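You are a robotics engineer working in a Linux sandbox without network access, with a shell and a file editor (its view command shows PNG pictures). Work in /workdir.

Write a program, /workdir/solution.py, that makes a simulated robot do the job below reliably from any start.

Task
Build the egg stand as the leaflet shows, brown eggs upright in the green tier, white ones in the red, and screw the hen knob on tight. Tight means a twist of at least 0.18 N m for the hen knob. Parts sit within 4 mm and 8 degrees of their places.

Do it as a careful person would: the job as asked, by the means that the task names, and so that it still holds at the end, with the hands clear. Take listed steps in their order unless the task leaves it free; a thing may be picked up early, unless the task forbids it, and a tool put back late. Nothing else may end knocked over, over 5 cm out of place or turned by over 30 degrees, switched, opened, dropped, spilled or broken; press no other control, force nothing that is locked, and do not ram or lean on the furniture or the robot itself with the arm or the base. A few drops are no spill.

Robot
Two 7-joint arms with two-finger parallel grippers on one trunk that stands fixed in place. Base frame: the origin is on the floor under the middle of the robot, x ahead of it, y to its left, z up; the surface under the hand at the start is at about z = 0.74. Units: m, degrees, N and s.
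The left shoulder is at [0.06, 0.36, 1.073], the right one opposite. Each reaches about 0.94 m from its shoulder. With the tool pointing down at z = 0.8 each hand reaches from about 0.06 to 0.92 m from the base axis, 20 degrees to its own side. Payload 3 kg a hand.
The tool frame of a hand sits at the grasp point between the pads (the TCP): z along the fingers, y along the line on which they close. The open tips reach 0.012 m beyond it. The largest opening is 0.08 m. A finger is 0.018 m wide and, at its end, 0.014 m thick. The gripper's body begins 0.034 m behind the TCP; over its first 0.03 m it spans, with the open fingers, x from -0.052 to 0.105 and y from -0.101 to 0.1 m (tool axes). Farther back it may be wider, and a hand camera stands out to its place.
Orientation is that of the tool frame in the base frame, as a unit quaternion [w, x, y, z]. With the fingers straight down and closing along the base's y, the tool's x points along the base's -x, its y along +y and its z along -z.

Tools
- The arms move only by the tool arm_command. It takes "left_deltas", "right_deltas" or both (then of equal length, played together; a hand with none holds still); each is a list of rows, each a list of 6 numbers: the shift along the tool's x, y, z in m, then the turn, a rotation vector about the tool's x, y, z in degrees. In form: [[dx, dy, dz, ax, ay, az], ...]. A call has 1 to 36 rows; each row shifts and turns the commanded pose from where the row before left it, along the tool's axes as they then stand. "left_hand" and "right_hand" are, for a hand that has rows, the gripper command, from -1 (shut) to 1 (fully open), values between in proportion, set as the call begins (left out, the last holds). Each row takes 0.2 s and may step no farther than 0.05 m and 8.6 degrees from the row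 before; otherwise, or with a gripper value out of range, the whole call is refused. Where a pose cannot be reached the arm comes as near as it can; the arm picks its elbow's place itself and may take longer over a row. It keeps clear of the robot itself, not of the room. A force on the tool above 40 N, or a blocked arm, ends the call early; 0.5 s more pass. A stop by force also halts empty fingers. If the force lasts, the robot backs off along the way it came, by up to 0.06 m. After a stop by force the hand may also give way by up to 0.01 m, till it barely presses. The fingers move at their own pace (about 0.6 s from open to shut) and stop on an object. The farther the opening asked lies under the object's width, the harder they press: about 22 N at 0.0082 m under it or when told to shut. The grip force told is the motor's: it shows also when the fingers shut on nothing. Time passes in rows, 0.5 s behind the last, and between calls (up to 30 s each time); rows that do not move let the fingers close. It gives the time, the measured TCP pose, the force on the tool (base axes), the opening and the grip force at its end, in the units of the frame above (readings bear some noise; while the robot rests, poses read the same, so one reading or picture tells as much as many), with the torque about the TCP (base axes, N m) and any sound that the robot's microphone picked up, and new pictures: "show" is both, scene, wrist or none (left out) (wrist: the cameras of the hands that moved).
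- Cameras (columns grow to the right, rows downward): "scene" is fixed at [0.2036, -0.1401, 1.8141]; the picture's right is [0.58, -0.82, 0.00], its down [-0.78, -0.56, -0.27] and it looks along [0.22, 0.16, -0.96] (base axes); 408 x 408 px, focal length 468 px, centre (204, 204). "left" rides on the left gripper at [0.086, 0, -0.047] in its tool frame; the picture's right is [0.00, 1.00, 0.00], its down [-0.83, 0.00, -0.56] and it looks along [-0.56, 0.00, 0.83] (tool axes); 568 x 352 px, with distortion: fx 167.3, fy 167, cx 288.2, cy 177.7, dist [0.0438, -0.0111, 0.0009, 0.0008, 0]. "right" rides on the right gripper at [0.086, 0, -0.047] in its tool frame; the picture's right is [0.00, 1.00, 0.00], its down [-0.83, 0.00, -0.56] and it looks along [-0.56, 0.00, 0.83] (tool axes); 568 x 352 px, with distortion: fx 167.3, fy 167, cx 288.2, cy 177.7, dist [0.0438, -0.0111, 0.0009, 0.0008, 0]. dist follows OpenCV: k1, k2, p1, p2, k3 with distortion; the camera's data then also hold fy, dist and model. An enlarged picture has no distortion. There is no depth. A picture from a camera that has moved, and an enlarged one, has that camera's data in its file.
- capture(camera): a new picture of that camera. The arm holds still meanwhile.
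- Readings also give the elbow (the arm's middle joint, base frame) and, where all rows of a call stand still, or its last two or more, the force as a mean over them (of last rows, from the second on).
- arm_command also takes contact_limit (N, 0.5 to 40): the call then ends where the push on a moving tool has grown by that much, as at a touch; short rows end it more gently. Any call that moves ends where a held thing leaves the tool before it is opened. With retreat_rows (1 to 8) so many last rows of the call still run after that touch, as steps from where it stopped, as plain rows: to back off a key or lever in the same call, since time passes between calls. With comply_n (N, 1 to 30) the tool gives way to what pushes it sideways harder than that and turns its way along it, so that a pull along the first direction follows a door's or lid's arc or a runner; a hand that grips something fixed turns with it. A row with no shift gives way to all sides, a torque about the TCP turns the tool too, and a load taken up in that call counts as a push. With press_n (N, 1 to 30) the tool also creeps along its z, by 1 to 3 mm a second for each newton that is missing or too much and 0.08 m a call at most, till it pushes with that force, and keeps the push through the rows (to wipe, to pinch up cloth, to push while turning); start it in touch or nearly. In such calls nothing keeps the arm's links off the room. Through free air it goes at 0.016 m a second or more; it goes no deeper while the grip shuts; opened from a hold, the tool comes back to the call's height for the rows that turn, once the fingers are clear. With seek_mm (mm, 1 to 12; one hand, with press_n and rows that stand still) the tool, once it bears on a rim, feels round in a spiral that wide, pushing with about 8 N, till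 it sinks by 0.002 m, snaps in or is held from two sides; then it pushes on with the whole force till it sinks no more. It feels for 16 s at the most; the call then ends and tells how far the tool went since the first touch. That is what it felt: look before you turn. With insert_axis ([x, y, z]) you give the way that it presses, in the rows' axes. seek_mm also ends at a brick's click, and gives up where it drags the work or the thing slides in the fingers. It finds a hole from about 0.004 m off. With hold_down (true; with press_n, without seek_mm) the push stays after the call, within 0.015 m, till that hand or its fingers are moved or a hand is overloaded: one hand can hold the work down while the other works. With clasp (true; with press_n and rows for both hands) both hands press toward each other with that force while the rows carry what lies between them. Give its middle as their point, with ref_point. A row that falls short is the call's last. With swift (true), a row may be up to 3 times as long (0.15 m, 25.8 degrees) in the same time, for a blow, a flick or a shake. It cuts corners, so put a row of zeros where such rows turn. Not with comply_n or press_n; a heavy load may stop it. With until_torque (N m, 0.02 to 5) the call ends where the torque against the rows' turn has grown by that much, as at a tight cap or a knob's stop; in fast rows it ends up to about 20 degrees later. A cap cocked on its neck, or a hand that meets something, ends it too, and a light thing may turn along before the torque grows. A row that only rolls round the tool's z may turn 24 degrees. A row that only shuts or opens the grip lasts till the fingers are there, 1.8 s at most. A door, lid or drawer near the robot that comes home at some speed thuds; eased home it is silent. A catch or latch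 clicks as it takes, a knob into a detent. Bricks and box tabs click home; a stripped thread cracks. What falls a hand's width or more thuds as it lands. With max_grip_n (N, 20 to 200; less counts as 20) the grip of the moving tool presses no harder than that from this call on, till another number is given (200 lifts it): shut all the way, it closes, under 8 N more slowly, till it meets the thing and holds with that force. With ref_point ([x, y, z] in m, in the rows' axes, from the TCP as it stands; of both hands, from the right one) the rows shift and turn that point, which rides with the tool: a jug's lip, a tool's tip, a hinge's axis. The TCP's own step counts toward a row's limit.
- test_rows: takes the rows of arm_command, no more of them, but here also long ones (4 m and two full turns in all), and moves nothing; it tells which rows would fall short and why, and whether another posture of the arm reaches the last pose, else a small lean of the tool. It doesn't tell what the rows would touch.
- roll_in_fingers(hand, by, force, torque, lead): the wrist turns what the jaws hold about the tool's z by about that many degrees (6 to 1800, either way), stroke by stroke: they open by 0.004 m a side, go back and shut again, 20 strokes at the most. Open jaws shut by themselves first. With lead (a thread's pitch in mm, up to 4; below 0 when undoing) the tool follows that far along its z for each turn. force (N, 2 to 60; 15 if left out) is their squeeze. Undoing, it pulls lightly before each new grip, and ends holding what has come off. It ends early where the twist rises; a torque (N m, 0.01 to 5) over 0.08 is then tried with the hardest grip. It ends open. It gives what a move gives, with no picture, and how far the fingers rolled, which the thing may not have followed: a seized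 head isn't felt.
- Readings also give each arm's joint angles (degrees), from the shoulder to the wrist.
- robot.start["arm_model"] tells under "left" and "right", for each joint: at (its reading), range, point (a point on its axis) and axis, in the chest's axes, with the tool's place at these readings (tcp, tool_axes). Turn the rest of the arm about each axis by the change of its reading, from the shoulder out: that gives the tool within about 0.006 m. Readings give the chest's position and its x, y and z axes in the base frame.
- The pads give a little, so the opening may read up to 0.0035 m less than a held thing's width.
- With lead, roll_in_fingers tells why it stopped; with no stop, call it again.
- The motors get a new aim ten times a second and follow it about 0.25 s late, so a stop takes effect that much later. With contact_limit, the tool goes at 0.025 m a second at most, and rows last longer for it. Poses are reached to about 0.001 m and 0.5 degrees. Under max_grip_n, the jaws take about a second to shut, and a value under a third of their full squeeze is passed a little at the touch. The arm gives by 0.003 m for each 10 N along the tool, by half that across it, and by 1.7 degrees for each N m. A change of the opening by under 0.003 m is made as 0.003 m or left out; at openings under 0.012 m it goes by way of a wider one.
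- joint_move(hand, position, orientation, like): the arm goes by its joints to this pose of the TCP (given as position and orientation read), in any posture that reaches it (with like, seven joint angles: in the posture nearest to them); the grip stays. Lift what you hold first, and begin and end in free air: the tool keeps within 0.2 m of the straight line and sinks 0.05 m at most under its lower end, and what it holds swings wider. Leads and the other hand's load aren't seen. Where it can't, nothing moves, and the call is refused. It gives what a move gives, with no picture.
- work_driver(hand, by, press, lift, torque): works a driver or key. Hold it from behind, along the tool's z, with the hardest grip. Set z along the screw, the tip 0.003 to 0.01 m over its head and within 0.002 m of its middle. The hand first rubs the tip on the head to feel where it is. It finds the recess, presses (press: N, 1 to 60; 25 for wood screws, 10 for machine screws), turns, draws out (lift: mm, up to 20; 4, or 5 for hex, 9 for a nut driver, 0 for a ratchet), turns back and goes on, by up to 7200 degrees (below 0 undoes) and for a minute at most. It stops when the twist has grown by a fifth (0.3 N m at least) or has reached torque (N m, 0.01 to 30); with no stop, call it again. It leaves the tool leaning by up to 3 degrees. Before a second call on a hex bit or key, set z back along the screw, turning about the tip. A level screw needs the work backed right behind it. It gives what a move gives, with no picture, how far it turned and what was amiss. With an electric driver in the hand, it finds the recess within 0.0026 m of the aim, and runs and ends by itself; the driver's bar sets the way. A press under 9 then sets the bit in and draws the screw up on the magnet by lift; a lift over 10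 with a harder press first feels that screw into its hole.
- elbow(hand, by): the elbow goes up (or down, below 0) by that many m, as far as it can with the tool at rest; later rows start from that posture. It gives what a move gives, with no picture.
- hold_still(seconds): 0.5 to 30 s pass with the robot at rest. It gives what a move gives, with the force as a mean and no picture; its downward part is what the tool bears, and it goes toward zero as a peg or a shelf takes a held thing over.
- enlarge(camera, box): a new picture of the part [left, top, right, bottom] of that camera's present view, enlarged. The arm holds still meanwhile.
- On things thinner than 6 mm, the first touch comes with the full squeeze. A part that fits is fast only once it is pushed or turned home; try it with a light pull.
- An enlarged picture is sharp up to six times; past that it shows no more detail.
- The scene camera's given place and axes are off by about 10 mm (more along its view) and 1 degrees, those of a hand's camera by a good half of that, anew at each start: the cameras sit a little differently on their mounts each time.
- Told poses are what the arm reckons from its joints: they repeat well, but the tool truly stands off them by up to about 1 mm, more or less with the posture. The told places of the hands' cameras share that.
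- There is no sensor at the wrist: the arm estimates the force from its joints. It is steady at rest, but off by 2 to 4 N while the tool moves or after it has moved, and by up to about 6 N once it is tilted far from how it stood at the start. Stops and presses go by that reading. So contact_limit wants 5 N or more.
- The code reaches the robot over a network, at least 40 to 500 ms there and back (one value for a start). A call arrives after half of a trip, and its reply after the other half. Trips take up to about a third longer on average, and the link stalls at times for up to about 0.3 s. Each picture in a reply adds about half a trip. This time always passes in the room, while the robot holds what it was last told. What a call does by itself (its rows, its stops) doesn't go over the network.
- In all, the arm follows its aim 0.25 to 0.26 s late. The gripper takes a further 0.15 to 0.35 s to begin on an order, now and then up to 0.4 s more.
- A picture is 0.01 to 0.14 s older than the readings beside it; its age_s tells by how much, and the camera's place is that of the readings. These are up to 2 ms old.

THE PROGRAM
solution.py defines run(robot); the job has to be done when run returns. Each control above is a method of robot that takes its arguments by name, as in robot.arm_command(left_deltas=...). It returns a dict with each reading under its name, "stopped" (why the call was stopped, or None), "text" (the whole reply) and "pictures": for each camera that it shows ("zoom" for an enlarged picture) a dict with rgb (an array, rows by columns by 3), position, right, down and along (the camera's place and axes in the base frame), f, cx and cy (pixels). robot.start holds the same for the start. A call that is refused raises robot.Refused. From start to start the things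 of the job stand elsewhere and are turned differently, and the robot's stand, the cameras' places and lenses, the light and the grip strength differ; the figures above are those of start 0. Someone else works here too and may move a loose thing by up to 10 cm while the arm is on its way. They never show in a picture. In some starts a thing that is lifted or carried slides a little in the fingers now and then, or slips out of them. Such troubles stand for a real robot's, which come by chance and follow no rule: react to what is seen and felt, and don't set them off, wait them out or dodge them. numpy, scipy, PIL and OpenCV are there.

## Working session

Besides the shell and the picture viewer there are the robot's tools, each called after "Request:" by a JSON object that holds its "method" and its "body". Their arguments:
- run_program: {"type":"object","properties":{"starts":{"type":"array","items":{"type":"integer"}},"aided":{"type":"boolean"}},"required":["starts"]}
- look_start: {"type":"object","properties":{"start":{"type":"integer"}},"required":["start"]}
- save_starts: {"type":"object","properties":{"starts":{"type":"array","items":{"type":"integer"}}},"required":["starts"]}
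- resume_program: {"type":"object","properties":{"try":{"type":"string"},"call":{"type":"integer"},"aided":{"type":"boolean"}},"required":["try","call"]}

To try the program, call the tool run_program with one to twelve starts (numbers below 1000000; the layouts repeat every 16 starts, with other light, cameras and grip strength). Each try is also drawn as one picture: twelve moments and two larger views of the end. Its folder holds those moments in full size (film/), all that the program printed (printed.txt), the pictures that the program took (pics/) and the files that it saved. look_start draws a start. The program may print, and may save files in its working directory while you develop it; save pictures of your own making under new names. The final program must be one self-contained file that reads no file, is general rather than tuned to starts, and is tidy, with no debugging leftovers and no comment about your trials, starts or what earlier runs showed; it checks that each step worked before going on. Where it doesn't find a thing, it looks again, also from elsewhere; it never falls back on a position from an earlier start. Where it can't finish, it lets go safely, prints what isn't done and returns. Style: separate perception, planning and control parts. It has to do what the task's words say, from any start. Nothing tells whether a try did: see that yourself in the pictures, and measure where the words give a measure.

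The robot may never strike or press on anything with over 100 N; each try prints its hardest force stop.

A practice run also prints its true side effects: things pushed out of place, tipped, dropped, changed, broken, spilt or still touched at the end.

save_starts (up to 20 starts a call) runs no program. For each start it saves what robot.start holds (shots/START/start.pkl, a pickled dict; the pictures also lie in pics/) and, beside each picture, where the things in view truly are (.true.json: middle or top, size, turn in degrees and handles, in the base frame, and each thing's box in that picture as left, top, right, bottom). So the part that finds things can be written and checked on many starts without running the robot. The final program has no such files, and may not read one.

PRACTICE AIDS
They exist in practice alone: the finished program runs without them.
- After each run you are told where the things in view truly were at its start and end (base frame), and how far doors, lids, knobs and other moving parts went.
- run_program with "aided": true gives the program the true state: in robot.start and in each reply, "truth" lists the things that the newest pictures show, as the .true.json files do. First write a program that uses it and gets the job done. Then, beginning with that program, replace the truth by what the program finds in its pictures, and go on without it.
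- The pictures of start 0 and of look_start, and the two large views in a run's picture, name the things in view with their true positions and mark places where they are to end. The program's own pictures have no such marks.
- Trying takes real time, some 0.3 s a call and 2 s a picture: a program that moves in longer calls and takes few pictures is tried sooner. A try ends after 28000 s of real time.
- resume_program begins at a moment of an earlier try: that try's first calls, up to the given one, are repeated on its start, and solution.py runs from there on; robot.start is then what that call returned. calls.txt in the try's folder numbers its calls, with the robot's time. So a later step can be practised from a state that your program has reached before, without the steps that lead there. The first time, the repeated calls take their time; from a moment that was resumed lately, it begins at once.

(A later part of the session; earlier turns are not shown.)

```bash
cd /workdir && cat src/25_finding.py src/40_control.py
```

```text
# ======================================================================================
# Perception: finding the things and keeping track of them
# ======================================================================================

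TABLE = 0.74
SURE = 0.55


def leaning(tilts, yaws, rolls=(0,)):
    return [about("z", yaw) @ about("y", lean) @ about("z", roll) for lean, yaw, roll in product(tilts, yaws, rolls)]


COLLAR_RESTS = [np.eye(3), *leaning([35, 60], range(0, 360, 45)), *leaning([90], range(0, 180, 20))]
RESTS = {SHORT_COLLAR: COLLAR_RESTS, LONG_COLLAR: COLLAR_RESTS,
         EGG: [np.eye(3), *leaning([45], range(0, 360, 60)), *leaning([90], range(0, 360, 40))],
         HEN: [*leaning([0], range(0, 360, 30)), *leaning([90], range(0, 360, 20), (90, 270)),
               *leaning([90], range(0, 360, 30), (0, 45, 135, 180, 225, 315))]}
SHAPES_OF_COLOUR = {"white": (EGG, HEN), "brown": (EGG, SHORT_COLLAR, LONG_COLLAR)}
TIERS = {GREEN_TIER: "green", RED_TIER: "red"}


class Floorplan:
    """A grid over a part of the table."""
    STEP = 4 * MM

    def __init__(self, low=(0.16, -0.56), high=(1.14, 0.86)):
        self.x, self.y = np.meshgrid(*(np.arange(a, b, self.STEP) for a, b in zip(low, high)), indexing="ij")

    @classmethod
    def round(cls, point, radius):
        return cls(point[:2] - radius, point[:2] + radius)

    def at(self, z):
        return np.dstack([self.x, self.y, np.full(self.x.shape, z)])

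    def locate(self, shape, evidence, z, yaws, allowed=True):
        """The level pose in which the shape's footprint stands out most from the evidence round it."""
        best, size = (-np.inf, None), 2 * int(shape.radius / self.STEP) + 15
        for yaw in yaws:
            footprint = np.zeros((size, size), np.uint8)
            cells = np.round((shape.points @ about("z", yaw).T)[:, :2] / self.STEP).astype(int) + size // 2
            footprint[cells[:, 0], cells[:, 1]] = 1
            footprint = cv2.morphologyEx(footprint, cv2.MORPH_CLOSE, np.ones((3, 3)))
            border = cv2.dilate(footprint, np.ones((11, 11))) - footprint
            contrast = allowed * cv2.filter2D(evidence, -1, footprint / footprint.sum() - border / border.sum(),
                                              borderType=cv2.BORDER_CONSTANT)
            cell = np.unravel_index(np.argmax(contrast), contrast.shape)
            if contrast[cell] > best[0]:
                best = contrast[cell], make_pose((self.x[cell], self.y[cell], z), about("z", yaw))
        return best[1]

    def peaks(self, evidence, z, least):
        evidence = cv2.GaussianBlur(evidence, (0, 0), 6 * MM / self.STEP, borderType=cv2.BORDER_CONSTANT)
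        cells = (evidence >= ndimage.maximum_filter(evidence, 7)) & (evidence > least)
        return list(zip(evidence[cells], self.at(z)[cells]))


def edge_support(thing, shifts, views):
    """For each shift of the thing, how many edges of the right direction lie near its outline."""
    total, count = np.zeros(len(shifts)), 10
    for view in views:
        points, ways = view.outline(thing, count=50)
        if len(points) > 5:
            points = apply(thing.pose, points)
            x, y = view.across(points, ways @ thing.pose[:3, :3].T).T
            slide = view.project(thing.middle + shifts) - view.project(thing.middle)
            grain = view.sample(view.grain, view.project(points) + slide[:, None])
            total += grain.reshape(len(shifts), -1) @ np.column_stack([x * x - y * y, 2 * x * y]).ravel()
            count += len(points)
    return total / count


def best_fit(guesses, views, others, reaches=(4, 3, 2, 1), freedom=FREE, axes=np.eye(3)):
    """Fits each guess at a thing and returns the one that the pictures bear out best."""
    for thing in guesses:
        fit([thing], views, others, reaches, [freedom], axes=axes)
        thing.score = agreement(thing, views, others)
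    return max(guesses, key=lambda thing: thing.score)


def upside_down(thing):
    flip = make_pose(thing.shape.middle, about("y", 180)) @ make_pose(-thing.shape.middle)
    return thing.moved(thing.pose @ flip)


def clashes(thing, other):
    """Whether two parts claim the same room."""
    return np.linalg.norm(thing.middle - other.middle) < 0.85 * (CORE[thing.shape] + CORE[other.shape])


class Scene:
    """What is known of the table: board, leaflet, foot, the parts on the stand and the loose ones."""

    def __init__(self, views):
        self.steps = leaflet_steps()
        self.seats = [seat for step in self.steps for seat in step]
        self.loose, self.cameras = [], list(dict.fromkeys(view.camera for view in views))
        plan, top = Floorplan(), TABLE + BOARD_SIZE[2] * MM
        self.board = self.find_board(plan, top, views)
        near = (np.abs(self.on_board(plan.at(top)))[..., :2] < (0.24, 0.47)).all(2)
        self.foot = Thing(FOOT, plan.locate(FOOT, share_of_colour("dark", plan.at(top), views), top, [0], near))
        fit([self.board, self.foot], views, (), (25, 18, 12, 8, 5), [LEVEL] * 2, self.cameras, 200)
        for view in views:
            view.camera.doubt = 1.5 * MM
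            view.place()
        self.loose = [self.locate_tier(shape, plan, views) for shape in TIERS]
        self.calibrate(views, (6, 4, 3, 2))
        self.leaflet = self.find_leaflet(plan, views)
        self.clutter = self.find_clutter(plan, views)

    # ---- the board and what stands round it

    def find_board(self, plan, top, views):
        def warmth(camera, points, percentile=50):
            tones = [view.tones(points) for view in views if view.camera is camera]
            return np.percentile(np.concatenate([value[seen] for value, _, seen in tones]), percentile)

        for camera in self.cameras:
            camera.table_warmth = warmth(camera, plan.at(TABLE), 80)
            camera.board_warmth = camera.table_warmth - 0.12
        cream, white = (share_of_colour(colour, plan.at(top), views) for colour in ("cream", "white"))
        pose = plan.locate(BOARD, cream, top, range(-24, 25, 3))
        near = np.linalg.norm(plan.at(top) - pose[:3, 3], axis=2) < 0.08
        pose = plan.locate(BOARD, cream + white, top, heading(pose) + np.arange(-3, 4), near)
        beside = np.concatenate([Floorplan((-0.14, y), (0.2, y + 0.06)).at(TABLE - top) for y in (-0.47, 0.41)], 1)
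        for camera in self.cameras:
            camera.board_warmth = warmth(camera, apply(pose, Floorplan((-0.14, -0.15), (0.14, 0.37)).at(0)))
            camera.table_warmth = max(warmth(camera, apply(pose, beside)), camera.board_warmth + 0.08)
        return Thing(BOARD, pose)

    def find_leaflet(self, plan, views):
        behind = (np.abs(self.on_board(plan.at(TABLE)) - (0.35, 0, 0))[..., :2] < (0.11, 0.3)).all(2)
        white = share_of_colour("white", plan.at(TABLE), views)
        leaflet = Thing(LEAFLET, plan.locate(LEAFLET_HEM, white, TABLE, range(-24, 25, 3), behind))
        fit([leaflet], views, [self.foot], (20, 12, 8, 5), [SLIDING], count=200)
        return leaflet

    def find_clutter(self, plan, views):
        """Points a hand's width over whatever covers the table beside the board."""
        ground, local = plan.at(TABLE), self.on_board(plan.at(TABLE))
        seen = sum(view.tones(ground)[2] for view in views) >= 2
        covered = seen & (share_of_colour("bare", ground, views) < 0.15)
        covered = ndimage.binary_opening(covered, np.ones((15, 15)))
        covered &= (np.abs(local[..., 1]) > 0.42) & (local[..., 0] > -0.12)
        rim = covered & ~ndimage.binary_erosion(covered)
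        return np.concatenate([plan.at(TABLE + rise)[rim] for rise in np.arange(0.01, 0.08, 0.01)]
                              + [plan.at(TABLE + 0.08)[::2, ::2][covered[::2, ::2]]])

    def calibrate(self, views, reaches):
        """Fits the cameras' mounts together with the large things."""
        things = [self.board, self.foot, *(thing for thing in self.loose if thing.shape in TIERS)]
        fit(things, views, [thing for thing in self.loose if thing not in things], reaches,
            [LEVEL] * len(things), self.cameras, 200)

    def on_board(self, points):
        return apply(invert(self.board.pose), points)

    @cached_property
    def relief(self):
        """Height over the board's top on a millimetre grid, and the grid's corner."""
        x, y = np.abs(np.meshgrid(np.arange(-170, 171), np.arange(-400, 401), indexing="ij"))
        height = np.where((x < BOARD_SIZE[0] / 2) & (y < BOARD_SIZE[1] / 2), 0, -BOARD_SIZE[2])
        for tray_x, tray_y in TRAYS:
            x, y = np.abs(np.meshgrid(np.arange(-170, 171) - tray_x, np.arange(-400, 401) - tray_y, indexing="ij"))
            solid = (x < TRAY_SIZE[0] / 2) & (y < TRAY_SIZE[1] / 2) & (np.hypot(x, y - HOLE_OFFSET) > HOLE_RADIUS)
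            height[solid] = TRAY_SIZE[2]
        return height * MM, np.array([170, 400])

    def ground(self, points):
        """Height of the table, the board or a tray under the points."""
        height, middle = self.relief
        cells = np.clip(np.round(self.on_board(points)[..., :2] / MM).astype(int) + middle, 0, 2 * middle)
        return self.board.pose[2, 3] + height[cells[..., 0], cells[..., 1]]

    # ---- what is where

    @property
    def stack(self):
        return [seat.thing for seat in self.seats if seat.thing]

    def things(self, without=None):
        return [thing for thing in (self.board, self.leaflet, self.foot, *self.stack, *self.loose) if thing is not without]

    def around(self, point, without=None):
        return [thing for thing in self.things(without) if np.linalg.norm(thing.middle - point) < 0.15 + thing.shape.radius]

    def seated(self, seat):
        """A part as it would sit in its seat."""
        return Thing(seat.shape, self.foot.pose @ seat.pose, seat.colour)

    def like(self, model):
        return [thing for thing in self.loose if (thing.shape, thing.colour) == (model.shape, model.colour)]

    def lacking(self, model):
        """How many parts of this kind are neither on the stand nor known to lie loose."""
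        empty = [seat for seat in self.seats if (seat.shape, seat.colour) == (model.shape, model.colour) and not seat.thing]
        return len(empty) - len(self.like(model))

    def from_post(self, point):
        return np.linalg.norm((point - self.foot.pose[:3, 3])[..., :2], axis=-1)

    # ---- the loose parts

    def locate_tier(self, shape, plan, views):
        top = self.board.pose[2, 3]
        evidence = share_of_colour(TIERS[shape], plan.at(top + 4 * MM), views)
        return Thing(shape, plan.locate(shape, evidence, top, range(0, 90, 6)), TIERS[shape])

    def guesses(self, shape, colour, spot, views, resting=True):
        """The three likeliest poses of a part near a spot; if resting, it bears on the ground."""
        side = np.arange(-15, 16, 3) * MM
        across = np.array(list(product(side, side, [0])))
        found = []
        for rotation in RESTS[shape]:
            thing = Thing(shape, make_pose(spot - rotation @ shape.middle, rotation), colour)
            if resting:
                points = apply(thing.pose, shape.corners[::3]) + across[:, None]
                rest = (self.ground(points) - points[..., 2]).max(1)
                shifts = np.concatenate([across + np.outer(rest + rise * MM, UP) for rise in (-3, 0, 4)])
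            else:
                shifts = np.concatenate([across + UP * rise for rise in side])
            support = edge_support(thing, shifts, views)
            thing.pose, thing.score = shifted(thing.pose, shifts[np.argmax(support)]), support.max()
            found.append(thing)
        return sorted(found, key=lambda thing: -thing.score)[:3]

    def identify(self, spot, colour, views, resting=True):
        """The part of this colour, in the pose, that best explains the pictures at a spot."""
        views = sorted((view for view in views if view.sees(spot)), key=lambda view: -view.scale(spot))[:5]
        best = None
        for shape in SHAPES_OF_COLOUR[colour]:
            thing = best_fit(self.guesses(shape, colour, spot, views, resting), views, self.around(spot))
            if best is None or thing.score > best.score:
                best = thing
            if best.shape is EGG and best.score > 0.7:
                break
        return best

    def refit(self, thing, views):
        """Fits a loose part anew, also as the things that it is easily taken for."""
        guesses = [thing.moved(thing.pose)]
        if thing.shape is EGG and tilt(thing.pose) > 30:
            guesses.append(upside_down(thing))
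        best = best_fit(guesses, views, self.around(thing.middle, thing))
        thing.pose, thing.score = best.pose, best.score

    def spots(self, plan, views):
        """Places that show a part's colour in most pictures, the likeliest first."""
        spots = []
        for colour, rise in product(SHAPES_OF_COLOUR, (0.053, 0.035, 0.017)):
            points = plan.at(TABLE + rise)
            local, by_leaflet = self.on_board(points), apply(invert(self.leaflet.pose), points)
            room = points[..., 2] - self.ground(points) > (0.02 if colour == "white" and rise > 0.02 else 0.005)
            room &= (by_leaflet[..., 0] < -0.098 + 0.36 * rise) | (np.abs(by_leaflet[..., 1]) > 0.215)
            room &= (local[..., 0] > -0.2) & (sum(view.sees(points) for view in views) >= 2)
            peaks = plan.peaks(room * share_of_colour(colour, points, views), TABLE + rise, 0.4)
            spots += [(value + 5 * rise, spot, colour) for value, spot in peaks]
        return [(spot, colour) for _, spot, colour in sorted(spots, key=lambda spot: -spot[0])]

    def update(self, views, plan):
        """Checks the loose parts that the pictures show, and looks for further ones."""
        seen = [thing for thing in self.loose if sum(
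            view.sees(thing.middle) and not view.hidden(thing.middle[None], self.things(thing)[2:])[0]
            for view in views) >= 2]
        for thing in seen:
            self.refit(thing, views)
        doubtful = [thing for thing in seen if thing.score < 0.65]
        self.loose = [thing for thing in self.loose if thing not in doubtful]
        found = [thing for thing in doubtful if thing.score > SURE]
        for shape, colour in TIERS.items():
            if self.lacking(Thing(shape, None, colour)) > 0:
                tier = self.locate_tier(shape, plan, views)
                found.append(best_fit([tier], views, self.around(tier.middle), (6, 4, 3, 2)))
        for spot, colour in self.spots(plan, views):
            sure = [thing for thing in (*self.stack, *self.loose, *found) if thing.score > 0.65 or thing not in found]
            if not any(np.linalg.norm((spot - thing.middle)[:2]) < CORE[thing.shape] + 4 * MM for thing in sure):
                found.append(self.identify(spot, colour, views))
        for thing in sorted(found, key=lambda thing: -thing.score):
            if thing.score > SURE and not any(clashes(thing, other) for other in (*self.stack, *self.loose)):
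                self.admit(thing, seen)

    def admit(self, thing, seen):
        """Adds a part. If that makes one too many, it stands for one that is not in sight: it was moved."""
        if self.lacking(thing) <= 0:
            unseen = [other for other in self.like(thing) if other not in seen]
            if not unseen or thing.score < 0.65:
                return
            self.loose.remove(min(unseen, key=lambda other: np.linalg.norm(other.middle - thing.middle)))
        self.loose.append(thing)
        seen.append(thing)

    # ---- the stand

    def follow_foot(self, views, others=(), search=False):
        """Fits the foot anew and carries the stack along. Returns whether the pictures bear it out."""
        others = [*self.around(self.foot.middle, self.foot), *others]
        foot = best_fit([self.foot.moved(self.foot.pose)], views, others, (5, 3, 2, 1), SLIDING)
        if search and (foot.score < 0.7 or not self.stack):
            pose = foot.pose
            if foot.score < SURE:
                plan, z = Floorplan.round(pose[:3, 3], 0.2), pose[2, 3]
                pose = plan.locate(FOOT, share_of_colour("dark", plan.at(z + 6 * MM), views), z, [heading(pose)])
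                others = [thing for thing in others if thing not in self.stack]
            turned = [foot.moved(pose @ make_pose(rotation=about("z", yaw))) for yaw in range(-45, 45, 15)]
            foot = max(foot, best_fit(turned, views, others, (8, 5, 3, 2, 1), SLIDING), key=lambda thing: thing.score)
        if foot.score < 0.45:
            return False
        for thing in self.stack:
            thing.pose = foot.pose @ invert(self.foot.pose) @ thing.pose
        self.foot.pose, self.foot.score = foot.pose, foot.score
        return True

    def look_for_seated(self, seat, views):
        """The seat's part, if the pictures show it in the seat or above it."""
        model = self.seated(seat)
        others = self.around(model.middle, seat.thing)
        if seat.shape is EGG:
            thing = best_fit([model], views, others, (6, 4, 3, 2, 1, 1))
            if thing.score < 0.65:
                guesses = self.guesses(EGG, seat.colour, self.seated(seat).middle + UP * 6 * MM, views, resting=False)
                thing = max(thing, best_fit(guesses, views, others), key=lambda thing: thing.score)
        else:
            shifts = np.outer(np.arange(0, STUD_TOP - seat.pose[2, 3], 2 * MM), UP)
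            stuck = model.moved(shifted(model.pose, shifts[np.argmax(edge_support(model, shifts, views))]))
            thing = best_fit([model, stuck], views, others, freedom=ON_POST)
        return thing if thing.score > SURE else None


# ======================================================================================
# Control
# ======================================================================================

class Trouble(Exception):
    """A step did not go as planned; the job looks again and tries anew."""


class Arm:
    """One arm with its gripper and camera. It keeps track of the pose last commanded."""

    def __init__(self, robot, hand):
        self.robot, self.hand = robot, hand
        start = self.reply = robot.start
        chest = make_pose(start["chest position"], np.array(start["chest axes"]).T)
        self.chain = Chain(start["arm_model"][hand], chest)
        self.aim = self.pose

    def reading(self, name):
        return np.array(self.reply[f"{self.hand}_{name}"])

    @property
    def pose(self):
        w, x, y, z = self.reading("orientation")
        return make_pose(self.reading("position"), Rotation.from_quat([x, y, z, w]).as_matrix())

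    @property
    def opening(self):
        return float(self.reading("gripper_width"))

    @property
    def joints(self):
        return np.radians(self.reading("joint angles"))

    def rows(self, poses, start=None):
        rows, last = [], self.aim if start is None else start
        for pose in poses:
            step = invert(last) @ pose
            rows.append([*map(float, step[:3, 3]), *map(float, np.degrees(turn_vector(step[:3, :3])))])
            last = pose
        return rows

    def command(self, rows, **options):
        self.reply = self.robot.arm_command(**{f"{self.hand}_deltas": rows}, **options)
        return self.reply["stopped"]

    def move(self, *waypoints, step=0.03, step_degrees=8.0, **options):
        """Goes straight through the waypoints. Returns why it stopped early, or None."""
        poses = [self.aim]
        for waypoint in waypoints:
            poses += between(poses[-1], waypoint, step, step_degrees)
        for first in range(1, len(poses), 36):
            batch = poses[first:first + 36]
            stopped = self.command(self.rows(batch), **options)
            self.aim = batch[-1]
            if not stopped and "out of reach" in self.reply["text"]:
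                stopped = "out of reach"
            if stopped:
                self.aim = self.pose
                return stopped
        return None

    def jump(self, pose, joints):
        """Goes by the joints to a pose in free air, in the given posture."""
        x, y, z, w = map(float, Rotation.from_matrix(pose[:3, :3]).as_quat())
        try:
            self.reply = self.robot.joint_move(hand=self.hand, position=pose[:3, 3].tolist(),
                                               orientation=[w, x, y, z], like=np.degrees(joints).tolist())
        except self.robot.Refused as refusal:
            raise Trouble(f"no way for the {self.hand} arm: {refusal}") from None
        self.aim = pose
        if self.reply["stopped"] or distance(self.pose, pose) > 5 * MM:
            self.aim = self.pose
            raise Trouble(f"the {self.hand} arm did not arrive: {self.reply['stopped']}")

    def set_opening(self, width):
        self.command([[0.0] * 6], max_grip_n=20, **{f"{self.hand}_hand": float(np.clip(width / 0.04 - 1, -1, 1))})
```

```bash
cd /workdir && cat dev/lib.py dev/collect.py dev/data.py dev/t10.py dev/mont.py; ls runs runs/* | head -80
```

```text
import sys,time
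sys.path.insert(0,'/workdir/dev')
import glob as _g
for _f in [x.split('/')[-1][:-3] for x in sorted(_g.glob('/workdir/src/[0-3]*.py'))]:
    exec(compile(open(f'/workdir/src/{_f}.py').read(),_f,'exec'))
from data import *
from mont import mont
np.set_printoptions(precision=2,suppress=True,linewidth=170)
NOMINAL=make_pose((0.0856,0,-0.0475),Rotation.from_matrix(np.array([[0,1,0],[-0.8270,0,-0.5622],[-0.5622,0,0.8270]]).T).as_matrix())
def told(p): return make_pose(p['position'],Rotation.from_matrix(np.array([p['right'],p['down'],p['along']]).T).as_matrix())
def views_of(D,mode='cam',mounts=None):
    cams={h:Camera(NOMINAL.copy() if mounts is None else mounts[h].copy()) for h in HANDS}
    for c in cams.values(): c.doubt=8*MM if mounts is None else 1.5*MM
    out=[]
    for e in D['data']:
        if e['tag']=='scene': continue
        tool=told(e['pic'])@invert(NOMINAL) if mode=='cam' else e['tool']
        v=View(e['pic'],cams[e['hand']],tool,e['opening']); v.tag=e['tag']; v.hand=e['hand']; v.target=e.get('target'); out.append(v)
    return cams,out
SH={'egg stand foot':'FOOT','short collar':'SHORT_COLLAR','long collar':'LONG_COLLAR','large egg tier':'GREEN_TIER','small egg tier':'RED_TIER','breakfast egg':'EGG','hen knob':'HEN','egg stand parts board':'BOARD'}
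def true_thing(t):
    sh=globals()[SH[t['name']]]; c=np.array(t['centre']); yaw=t['yaw']
    if sh is BOARD: return Thing(sh,make_pose((c[0],c[1],0.749),about('z',yaw+90)))
    if sh is RED_TIER: yaw+=0
    if sh is GREEN_TIER: yaw+=0
    R=about('z',yaw)
    return Thing(sh,make_pose(c-R@sh.middle,R))
def draw(v,things,others=(),creases=True,k=1,count=400,crop=None):
    im=cv2.resize(v.rgb,None,fx=k,fy=k,interpolation=cv2.INTER_CUBIC).clip(0,255).astype('u1')
    m=cv2.resize(v.clear,None,fx=k,fy=k,interpolation=cv2.INTER_NEAREST); im[m==0]=(im[m==0]*0.7+[0,0,70]).astype('u1')
    allp=[]
    for t in things:
        p,_=v.outline(t,[o for o in (*things,*others) if o is not t],creases,count)
        px=(v.project(apply(t.pose,p))+0.5)*k-0.5; allp.append(px)
        for x,y in np.round(px).astype(int): cv2.rectangle(im,(x,y),(x,y),(0,255,255),-1)
    if crop is not None and len(allp[0]):
        lo=np.maximum(allp[0].min(0)-crop,0).astype(int); hi=(allp[0].max(0)+crop).astype(int); im=im[lo[1]:hi[1],lo[0]:hi[0]]
    return im
import pickle
def setup(s,mode='tool'):
    D=load(s); cal=pickle.load(open(f'/workdir/dev/cal_{mode}.pkl','rb'))[s]
    cams,V=views_of(D,mode,cal['mounts'])
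    return D,cams,V,{n:Thing(globals()[SH[n]],p.copy()) for n,p in cal['poses'].items()}
def all_true(s,D,T):
    hens=pickle.load(open('/workdir/dev/hens.pkl','rb')); th=[]
    for t in D['truth']:
        if t['name'] in T: x=T[t['name']]
        elif t['name']=='hen knob': x=Thing(HEN,hens[s].copy())
        elif t['name'] in SH: x=true_thing(t)
        else: continue
        x.truth=t; th.append(x)
    return th

def nm(sh): return [k for k,v in globals().items() if v is sh and k.isupper()][0]
def compare(things,truth,quiet=False):
    TT=[t for t in truth if t['name'] in SH and 'board' not in t['name']]; used=set(); out=[]
    for b in things:
        n=min(range(len(TT)),key=lambda i:np.linalg.norm(TT[i]['centre']-b.middle)); t=TT[n]; d=np.linalg.norm(t['centre']-b.middle)
        ok=d<0.012 and SH[t['name']]==nm(b.shape); tl=tilt(b.pose); tl=min(tl,180-tl) if 'collar' in t['name'] else tl
        if ok: used.add(n)
        if not ok: out.append(f"FALSE {nm(b.shape)} {b.colour} {b.score:.2f} {b.middle.round(2)} near {t['name']} {d*1000:.0f}")
        elif not quiet or d>0.003 or abs(tl-t['tilt'])>8: out.append(f"{nm(b.shape)}:{b.colour[:1]} {b.score:.2f} d{d*1000:.1f} t{tl:.0f}/{t['tilt']}")
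    return out+[f"MISS {t['name']} {t['centre']} t{t['tilt']}" for i,t in enumerate(TT) if i not in used]

import pickle
SURVEY={'left':[((0.40,0.42,1.0),0,10),((0.55,0.45,1.0),-70,0),((0.62,0.25,1.02),0,25),((0.52,0.20,1.0),70,0),((0.42,0.12,1.0),0,-10)],
        'right':[((0.40,-0.20,1.0),0,10),((0.55,-0.25,1.0),70,0),((0.62,-0.05,1.02),0,25),((0.52,0.05,1.0),-45,0),((0.40,0.10,1.0),10,-10)]}
PARK={'left':(0.36,0.48,1.12),'right':(0.36,-0.45,1.12)}
CAMP=np.array([0.086,0,-0.047])
def camproj(T,X):
    al=np.array([-0.5625,0,0.8268]); dn=np.array([-0.8268,0,-0.5625]); rt=np.array([0,1.,0])
    v=apply(invert(T),X)-CAMP
    x,y=v@rt/(v@al),v@dn/(v@al); r2=x*x+y*y; k=1+0.0438*r2-0.0111*r2*r2
    return 288.2+167.3*x*k,177.7+167*y*k,v@al
def run(robot):
    arms={h:Arm(robot,h) for h in HANDS}
    data=[]
    def jump(a,T):
        q,c=a.chain.solve(T); a.jump(T,q[0])
    def keep(a,r,tag):
        pic=list(r['pictures'].values())[0]
        data.append(dict(tag=tag,hand=a.hand,pic=pic,tool=a.pose,opening=a.opening,truth=r['truth']))
    truth={}
    for h in ('right','left'):
        a=arms[h]
        if a.pose[2,3]<1.08: a.move(at_height(a.aim,1.08))
    jump(arms['right'],make_pose(PARK['right'],tool_down()))
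    for h in HANDS:
        a=arms[h]
        for p,yaw,lean in SURVEY[h]:
            jump(a,make_pose(p,tool_down(yaw,lean)))
            r=robot.capture(camera=h); keep(a,r,'survey')
            for t in r['truth']: truth[(t['name'],round(t['centre'][0],2),round(t['centre'][1],2))]=t
        jump(a,make_pose(PARK[h],tool_down()))
    keep(a,robot.capture(camera='scene'),'scene')
    things=[t for t in truth.values() if 'size' in t]
    eggs=sorted([t for t in things if t['name']=='breakfast egg'],key=lambda t:-t['centre'][0])
    want=[t for t in things if t['name'] in('egg stand foot','hen knob','short collar','long collar','large egg tier','small egg tier')]+eggs[:2]+eggs[-1:]
    for h in HANDS:
        a=arms[h]
        for t in want:
            X=np.array(t['centre'])
            if (X[1]>0.12)!=(h=='left') and t['name']!='egg stand foot': continue
            d=X-a.chain.shoulder; az0=np.degrees(np.arctan2(d[1],d[0]))
            for daz in ((-45,45) if t['name']!='egg stand foot' else (-50,0,50)):
                best=None
                for el in (30,40,20,50,60):
                  for k in (1,0.7,0.4):
                    az=az0+daz*k; R=tool_down(az,0 if el<45 else -20)
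                    hgt=0.247 if t['name']!='egg stand foot' else 0.19
                    cam=X+hgt*np.array([-np.cos(np.radians(az))*np.tan(np.radians(el)),-np.sin(np.radians(az))*np.tan(np.radians(el)),1])
                    T=make_pose(cam-R@CAMP,R); q,c=a.chain.solve(T)
                    if c[0]<1.2 and best is None and T[0,3]<0.74: best=T
                if best is None: print('no view',t['name']); continue
                jump(a,best)
                rad={'egg stand foot':0.1,'large egg tier':0.1,'small egg tier':0.09}.get(t['name'],0.05)
                u,v,dd=camproj(a.pose,X); hh=max(30,167*rad/dd); w=hh*568/352
                u=min(max(u,w),568-w); v=min(max(v,hh),352-hh)
                r=robot.enlarge(camera=h,box=[int(u-w),int(v-hh),int(u+w),int(v+hh)]); keep(a,r,t['name']); data[-1]['target']=t
        jump(a,make_pose(PARK[h],tool_down()))
    pickle.dump(dict(data=data,truth=list(truth.values())),open('data.pkl','wb'))
import pickle,glob,re
def dirs():
    out={}
    for d in sorted(glob.glob('/workdir/runs/01[234]_start*')):
        out[int(d.split('start')[1])]=d
    return dict(sorted(out.items()))
def load(s): return pickle.load(open(dirs()[s]+'/data.pkl','rb'))
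from lib import *
for s in map(int,sys.argv[1:]):
    D=load(s); cams,V=views_of(D,'tool'); W=V[:10]; t0=time.time()
    S=Scene(W); c=S.board.pose[:3,3]
    S.update(W,Floorplan(c[:2]-(.21,.48),c[:2]+(.28,.44)))
    print(s,'%.0fs'%(time.time()-t0),len(S.clutter),'min %.2f'%min(t.score for t in S.loose),compare([S.foot,*S.loose],D['truth'],True),flush=True)
import sys,pickle,cv2,numpy as np,glob,os
def mont(ims,out,cols=3,w=568,h=352,labels=None):
    rows=(len(ims)+cols-1)//cols
    W=np.zeros((rows*h,cols*w,3),np.uint8)
    for i,m in enumerate(ims):
        s=min(w/m.shape[1],h/m.shape[0])
        if abs(s-1)>0.01: m=cv2.resize(m,None,fx=s,fy=s,interpolation=cv2.INTER_AREA if s<1 else cv2.INTER_CUBIC)
        m=np.ascontiguousarray(m[:h,:w]).copy()
        if labels: cv2.putText(m,str(labels[i]),(3,14),0,0.5,(255,255,0),1)
        W[(i//cols)*h:(i//cols)*h+m.shape[0],(i%cols)*w:(i%cols)*w+m.shape[1]]=m
    cv2.imwrite(out,W[...,::-1])
if __name__=='__main__':
    d=sys.argv[1]; ims=[]
    for n in sys.argv[2:]:
        r=pickle.load(open(f'{d}/{n}.pkl','rb')); ims.append(list(r['pictures'].values())[0]['rgb'])
    mont(ims,'/workdir/dev/a.png',labels=sys.argv[2:])
runs:
002_start1
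003_start0
004_start0
005_start0
007_start0
008_start0
009_start0
010_start0
011_start0
012_start0
013_start17
013_start18
013_start19
013_start20
013_start21
013_start22
013_start23
013_start24
014_start25
014_start26
014_start27
014_start28
014_start29
014_start30
014_start31

runs/002_start1:
pics

runs/003_start0:
calls.txt
film
film.png
pics
printed.txt
solution.py

runs/004_start0:
calls.txt
egg_b.pkl
egg_tray.pkl
egg_w.pkl
film
film.png
foot_side.pkl
green_hub.pkl
green_side.pkl
green_side_hub.pkl
green_top.pkl
hen_a.pkl
hen_b.pkl
hen_c.pkl
hen_top.pkl
long_45.pkl
pics
post_45.pkl
post_side.pkl
post_side_all.pkl
post_top.pkl
printed.txt
red_hub.pkl
red_side.pkl
red_top.pkl
short_45.pkl
short_top.pkl
solution.py

runs/005_start0:
calls.txt
collar_on.pkl
collar_over.pkl
film
film.png
green_over.pkl
grip0.pkl
grip1.pkl
grip2.pkl
pics
printed.txt
```

View /workdir/start0/pics/000_scene.png

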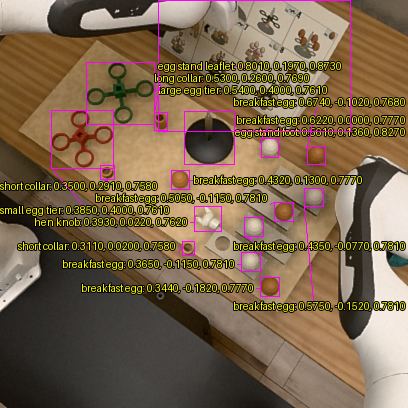

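```bash
cd /workdir && ls runs/012_start0 runs/011_start0 runs/014_start25 | head -80; cat runs/012_start0/printed.txt | tail -30; cat runs/011_start0/solution.py | tail -70
```

```text
runs/011_start0:
calls.txt
film
film.png
pics
printed.txt
solution.py

runs/012_start0:
calls.txt
data.pkl
film
film.png
pics
printed.txt
solution.py

runs/014_start25:
calls.txt
data.pkl
film
film.png
pics
printed.txt
solution.py
right [26. 34.  0. 74. 11. 94. 24.] [26. 34. -1. 74. 11. 94. 24.] [0.] 34.6
right [ 42.  16.   0. 109.   0.  56.  87.] [ 43.  16.  -1. 108.   0.  56.  87.] [0.] 38.1
right [ 55.   6.   0. 125. -10.  43.  52.] [ 47.   6.   8. 125. -12.  43.  53.] [0.] 40.7
right [-17. -45.   0. 151.   0.  74. -17.] [-16. -46.  -0. 152.  -0.  74. -16.] [0.09564111] 44.5
left [ 22.   5.   0. 128.  -0.  47. -52.] [ 17.   5.   6. 128.  -1.  47. -51.] [0.] 47.9
left [ 24.   4.   0. 130.  -0.  46.   0.] [ 19.   4.   5. 130.  -1.  46.   0.] [0.] 51.1
left [ 26.   5.   0. 128.  -0.  47.  52.] [ 22.   5.   4. 128.  -1.  47.  53.] [0.] 54.3
no view short collar
no view short collar
left [-10.  -8.   0. 146.  -0.  42. -50.] [ -6.  -8.  -4. 146.  -1.  42. -50.] [0.] 59.0
left [  0.  -8.   0. 146.  -0.  42.  50.] [ -3.  -8.   4. 146.   1.  42.  50.] [0.] 63.4
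left [  7.  -9.   0. 146.  -0.  43. -50.] [  8.  -9.  -1. 146.  -0.  43. -50.] [0.] 67.7
left [ 17.  -9.   0. 146.  -0.  43.  50.] [ 15.  -9.   2. 146.   0.  43.  50.] [0.] 72.0
left [ -8. -30.   0. 167.  -0.  44. -45.] [ -7. -30.  -1. 166.  -0.  44. -45.] [0.7016611] 76.3
left [ -7. -31.   0. 167.  -0.  44.  45.] [ -7. -30.   1. 166.   1.  44.  45.] [0.70194126] 80.4
left [-22. -43.   0. 150.  -0.  73. -22.] [-22. -43.   0. 150.   0.  73. -22.] [0.04554357] 83.8
right [46. 30.  0. 91.  0. 59. 52.] [46. 30.  1. 91. -0. 59. 52.] [0.] 87.4
right [45. 29.  0. 93.  0. 58. -0.] [44. 29.  0. 93. -0. 58.  0.] [0.] 90.6
right [ 43.  30.   0.  91.   0.  59. -52.] [ 42.  30.   2.  90.  -1.  59. -51.] [0.] 93.8
right [ 62. -12.   0. 151.   0.  41.  50.] [ 60. -12.   2. 151.   1.  41.  50.] [0.07564522] 98.3
right [ 51. -12.   0. 151.   0.  41. -51.] [ 52. -12.  -1. 151.  -0.  41. -50.] [0.07564439] 102.7
right [ 54.  -4.   0. 141.   0.  43.  50.] [ 50.  -4.   4. 142.   0.  43.  50.] [0.] 107.0
right [ 44.  -4.   0. 141.   0.  43. -50.] [ 47.  -4.  -3. 142.  -0.  43. -50.] [0.] 111.4
right [ 26.  20.   0. 108.   0.  53.  49.] [ 27.  20.  -0. 108.   0.  53.  49.] [0.] 115.7
right [ 19.  20.   0. 108.   0.  53. -49.] [ 18.  20.   2. 108.  -1.  53. -48.] [0.] 119.9
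right [ 36.  19.   0. 107.   0.  54.  49.] [ 36.  19.   0. 107.  -0.  54.  49.] [0.] 124.2
right [ 29.  19.   0. 107.   0.  54. -49.] [ 27.  19.   2. 107.  -0.  54. -48.] [0.] 128.5
right [ 33. -31.   0. 164.   0.  47.  45.] [ 32. -31.   0. 164.   0.  47.  46.] [0.60657445] 132.8
right [ 32. -31.   0. 164.   0.  47. -45.] [ 33. -31.  -1. 164.  -1.  47. -45.] [0.60657373] 136.9
right [-17. -45.   0. 151.   0.  74. -17.] [-16. -45.  -1. 151.  -0.  74. -16.] [0.09564111] 140.2
    k=Kin(b.model[h],np.array([0,0,1.073]))
    q,e=k.ik(np.array(p),R,np.radians([0,10,0,120,0,50,q7]))
    t=b.last['clock']
    b.last=b.r.joint_move(hand=h,position=[float(v) for v in p],orientation=R2quat(R),like=[float(v) for v in np.degrees(q)])
    b.cmd[h]=(np.array(p),R); b.show(h,np.array(p),R,'jm %s %.4f dt %.1f'%(np.round(np.degrees(q)),e,b.last['clock']-t))
MODEL= {'left': {'at': [6.74, 10.31, 4.8, 108.31, -1.0, 61.44, 11.94], 'range': [[-164.0, 164.0], [-99.0, 99.0], [-164.0, 164.0], [6.0, 174.0], [-164.0, 164.0], [-33.0, 179.0], [-209.0, 119.0]], 'point': [[0.06, 0.36, 0.0], [0.06, 0.36, 0.0], [0.1162, 0.3534, 0.3109], [0.1957, 0.337, 0.2962], [0.5645, 0.2605, 0.1849], [0.5645, 0.2605, 0.1849], [0.6506, 0.2424, 0.0779]], 'axis': [[0.0, 0.0, -1.0], [0.1174, 0.9931, 0.0], [-0.1777, 0.021, -0.9839], [0.1987, 0.9799, -0.015], [-0.8592, 0.1815, 0.4783], [0.2069, 0.9784, 0.0003], [0.0002, -0.0003, 1.0]], 'slides': [False, False, False, False, False, False, False], 'tcp': [0.6506, 0.2424, -0.0221], 'tool_axes': [[-1.0, 0.0, 0.0002], [0.0, 1.0, 0.0003], [-0.0002, 0.0003, -1.0]]}, 'right': {'at': [4.51, -9.23, 4.65, 133.4, 0.9, 55.78, 8.63], 'range': [[-164.0, 164.0], [-99.0, 99.0], [-164.0, 164.0], [6.0, 174.0], [-164.0, 164.0], [-33.0, 179.0], [-209.0, 119.0]], 'point': [[0.06, -0.36, 0.0], [0.06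, -0.36, 0.0], [0.0095, -0.364, 0.3119], [0.0898, -0.3509, 0.3251], [0.4496, -0.2953, 0.1775], [0.4496, -0.2953, 0.1775], [0.5366, -0.2821, 0.0706]], 'axis': [[0.0, 0.0, 1.0], [-0.0786, 0.9969, 0.0], [-0.1599, -0.0126, 0.987], [-0.1581, 0.9873, -0.013], [0.8179, 0.1235, -0.562], [-0.1494, 0.9888, -0.0001], [0.0005, 0.0, -1.0]], 'slides': [False, False, False, False, False, False, False], 'tcp': [0.5367, -0.2821, -0.0294], 'tool_axes': [[-1.0, 0.0007, -0.0005], [0.0007, 1.0, 0.0], [0.0005, 0.0, -1.0]]}}
def run(robot):
    b=B(robot); b.model=MODEL
    print('arm_model' in robot.start)
    L='left';Rr='right'
    F=np.array([0.561,0.136])
    jmove(b,L,[0.39,0.3,1.05],Rz(-90)@DOWN,-90)
    b.go(L,[0.39,0.02,1.0],Rz(-90)@Ry(-32)@DOWN,grip=0.6)
    def hen(): return [t for t in b.truth(L) if t['name']=='hen knob'][0]
    for k,off in enumerate([-0.0025,-0.0025,0.0,0.003,-0.005,-0.0025,0.0]):
        T=hen(); y=T['yaw']; c=np.array(T['centre']); u=Rz(y-90)@[1,0,0]; f=Rz(y)@[1,0,0]
        R=Rz(y+90)@Ry(-32)@DOWN
        P=c+off*u+0.001*f; P[2]=0.7655
        b.go(L,[*P[:2],0.85],R,grip=0.6); b.go(L,P,R,step=0.02,contact_limit=15)
        b.grip(L,0,max_grip_n=20)
        b.up(L,0.79); T0=hen(); b.up(L,0.92); b.up(L,0.79); robot.hold_still(seconds=5); T1=hen()
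        print('TRY',off,P,T['centre'],T['yaw'],'|',T0['centre'],T0['yaw'],T0['tilt'],'|',T1['centre'],T1['yaw'],T1['tilt'],b.last['left_gripper_width'])
        if k<6:
            b.up(L,0.7665); b.grip(L,0.064); b.up(L,0.85)
    b.up(L,1.0)
    R=Rz(90)@Ry(58)@DOWN
    jmove(b,L,[0.5,0.36,1.0],R,60)
    if b.last['left_gripper_width']<0.01: return
    b.up(L,0.80,tag='low'); b.truth(L,'hen')
    b.up(L,0.779,tag='down',step=0.005)
    b.grip(L,0.07)
    b.up(L,0.95)
    T=[t for t in b.truth(L,'hen') if t['name']=='hen knob'][0]
    c=np.array(T['centre']); y=T['yaw']
    if T['tilt']>3: return
    jmove(b,L,[*c[:2],0.95],Rz(0)@DOWN)
    ax=c+0.001*np.array([np.cos(np.radians(y)),np.sin(np.radians(y)),0])
    R=Rz(y)@DOWN
    b.go(L,[*ax[:2],0.9],R,grip=0.4)
    b.up(L,0.749+0.031,tag='at'); b.grip(L,0)
    b.up(L,0.97)
    R=Rz(40)@DOWN
    jmove(b,L,[*F,1.0],R,60)
    b.up(L,0.945)
    if b.last['left_gripper_width']<0.01: return
    print('MARK')
    b.up(L,0.925,contact_limit=8,tag='touch'); b.truth(L,'hen')
    b.last=robot.arm_command(left_deltas=[[0,0,0,0,0,0]]*8,press_n=6); b.show(L,*b.cmd[L],'press')
    b.cmd[L]=(np.array([*F,b.pose(L)[0][2]]),R)
    for k in range(16):
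        t0=robot.hold_still(seconds=0.5)['left_ft_torque']
        z0=b.pose(L)[0][2]
        b.last=robot.arm_command(left_deltas=[[0,0,0.00125/36,0,0,10]]*18,until_torque=0.25); tq=b.last['left_ft_torque']; txt=b.last['stopped']
        a=Rot.from_matrix(R.T@b.pose(L)[1]).magnitude()*57.3
        h=robot.hold_still(seconds=1)
        print(k,'z',z0,b.pose(L)[0][2],'ang %.1f'%a,t0[2],tq[2],h['left_ft_torque'][2],h['left_wrist_force'],b.last['left_gripper_width'],txt)
        if txt: break
        b.last=robot.arm_command(left_deltas=[[0]*6],left_hand=0.5)
        z=b.pose(L)[0][2]
        b.last=robot.arm_command(left_deltas=[[0,0,0,0,0,-22.5]]*8)
        b.last=robot.arm_command(left_deltas=[[0]*6],left_hand=-1)
    b.truth(L,'hen'); b.truth(L,'foot')
    for k in range(8):
        b.last=robot.arm_command(left_deltas=[[0,0,0,0,0,1]]*3+[[0]*6]*4); 
        print('more',round(Rot.from_matrix(R.T@b.pose(L)[1]).magnitude()*57.3,1),b.last['left_ft_torque'][2],robot.hold_still(seconds=1)['left_ft_torque'][2],b.last['left_gripper_width'],[l for l in b.last['text'].split('\n') if 'heard' in l])
        if k%2: 
            T=b.truth(L); print([(t['name'],t['yaw']) for t in T if t['name'] in('hen knob','egg stand foot')])
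    b.grip(L,0.06)
    print(robot.hold_still(seconds=1)['left_ft_torque'])
    print([t for t in b.truth(L) if 'hen' in t['name']])
```

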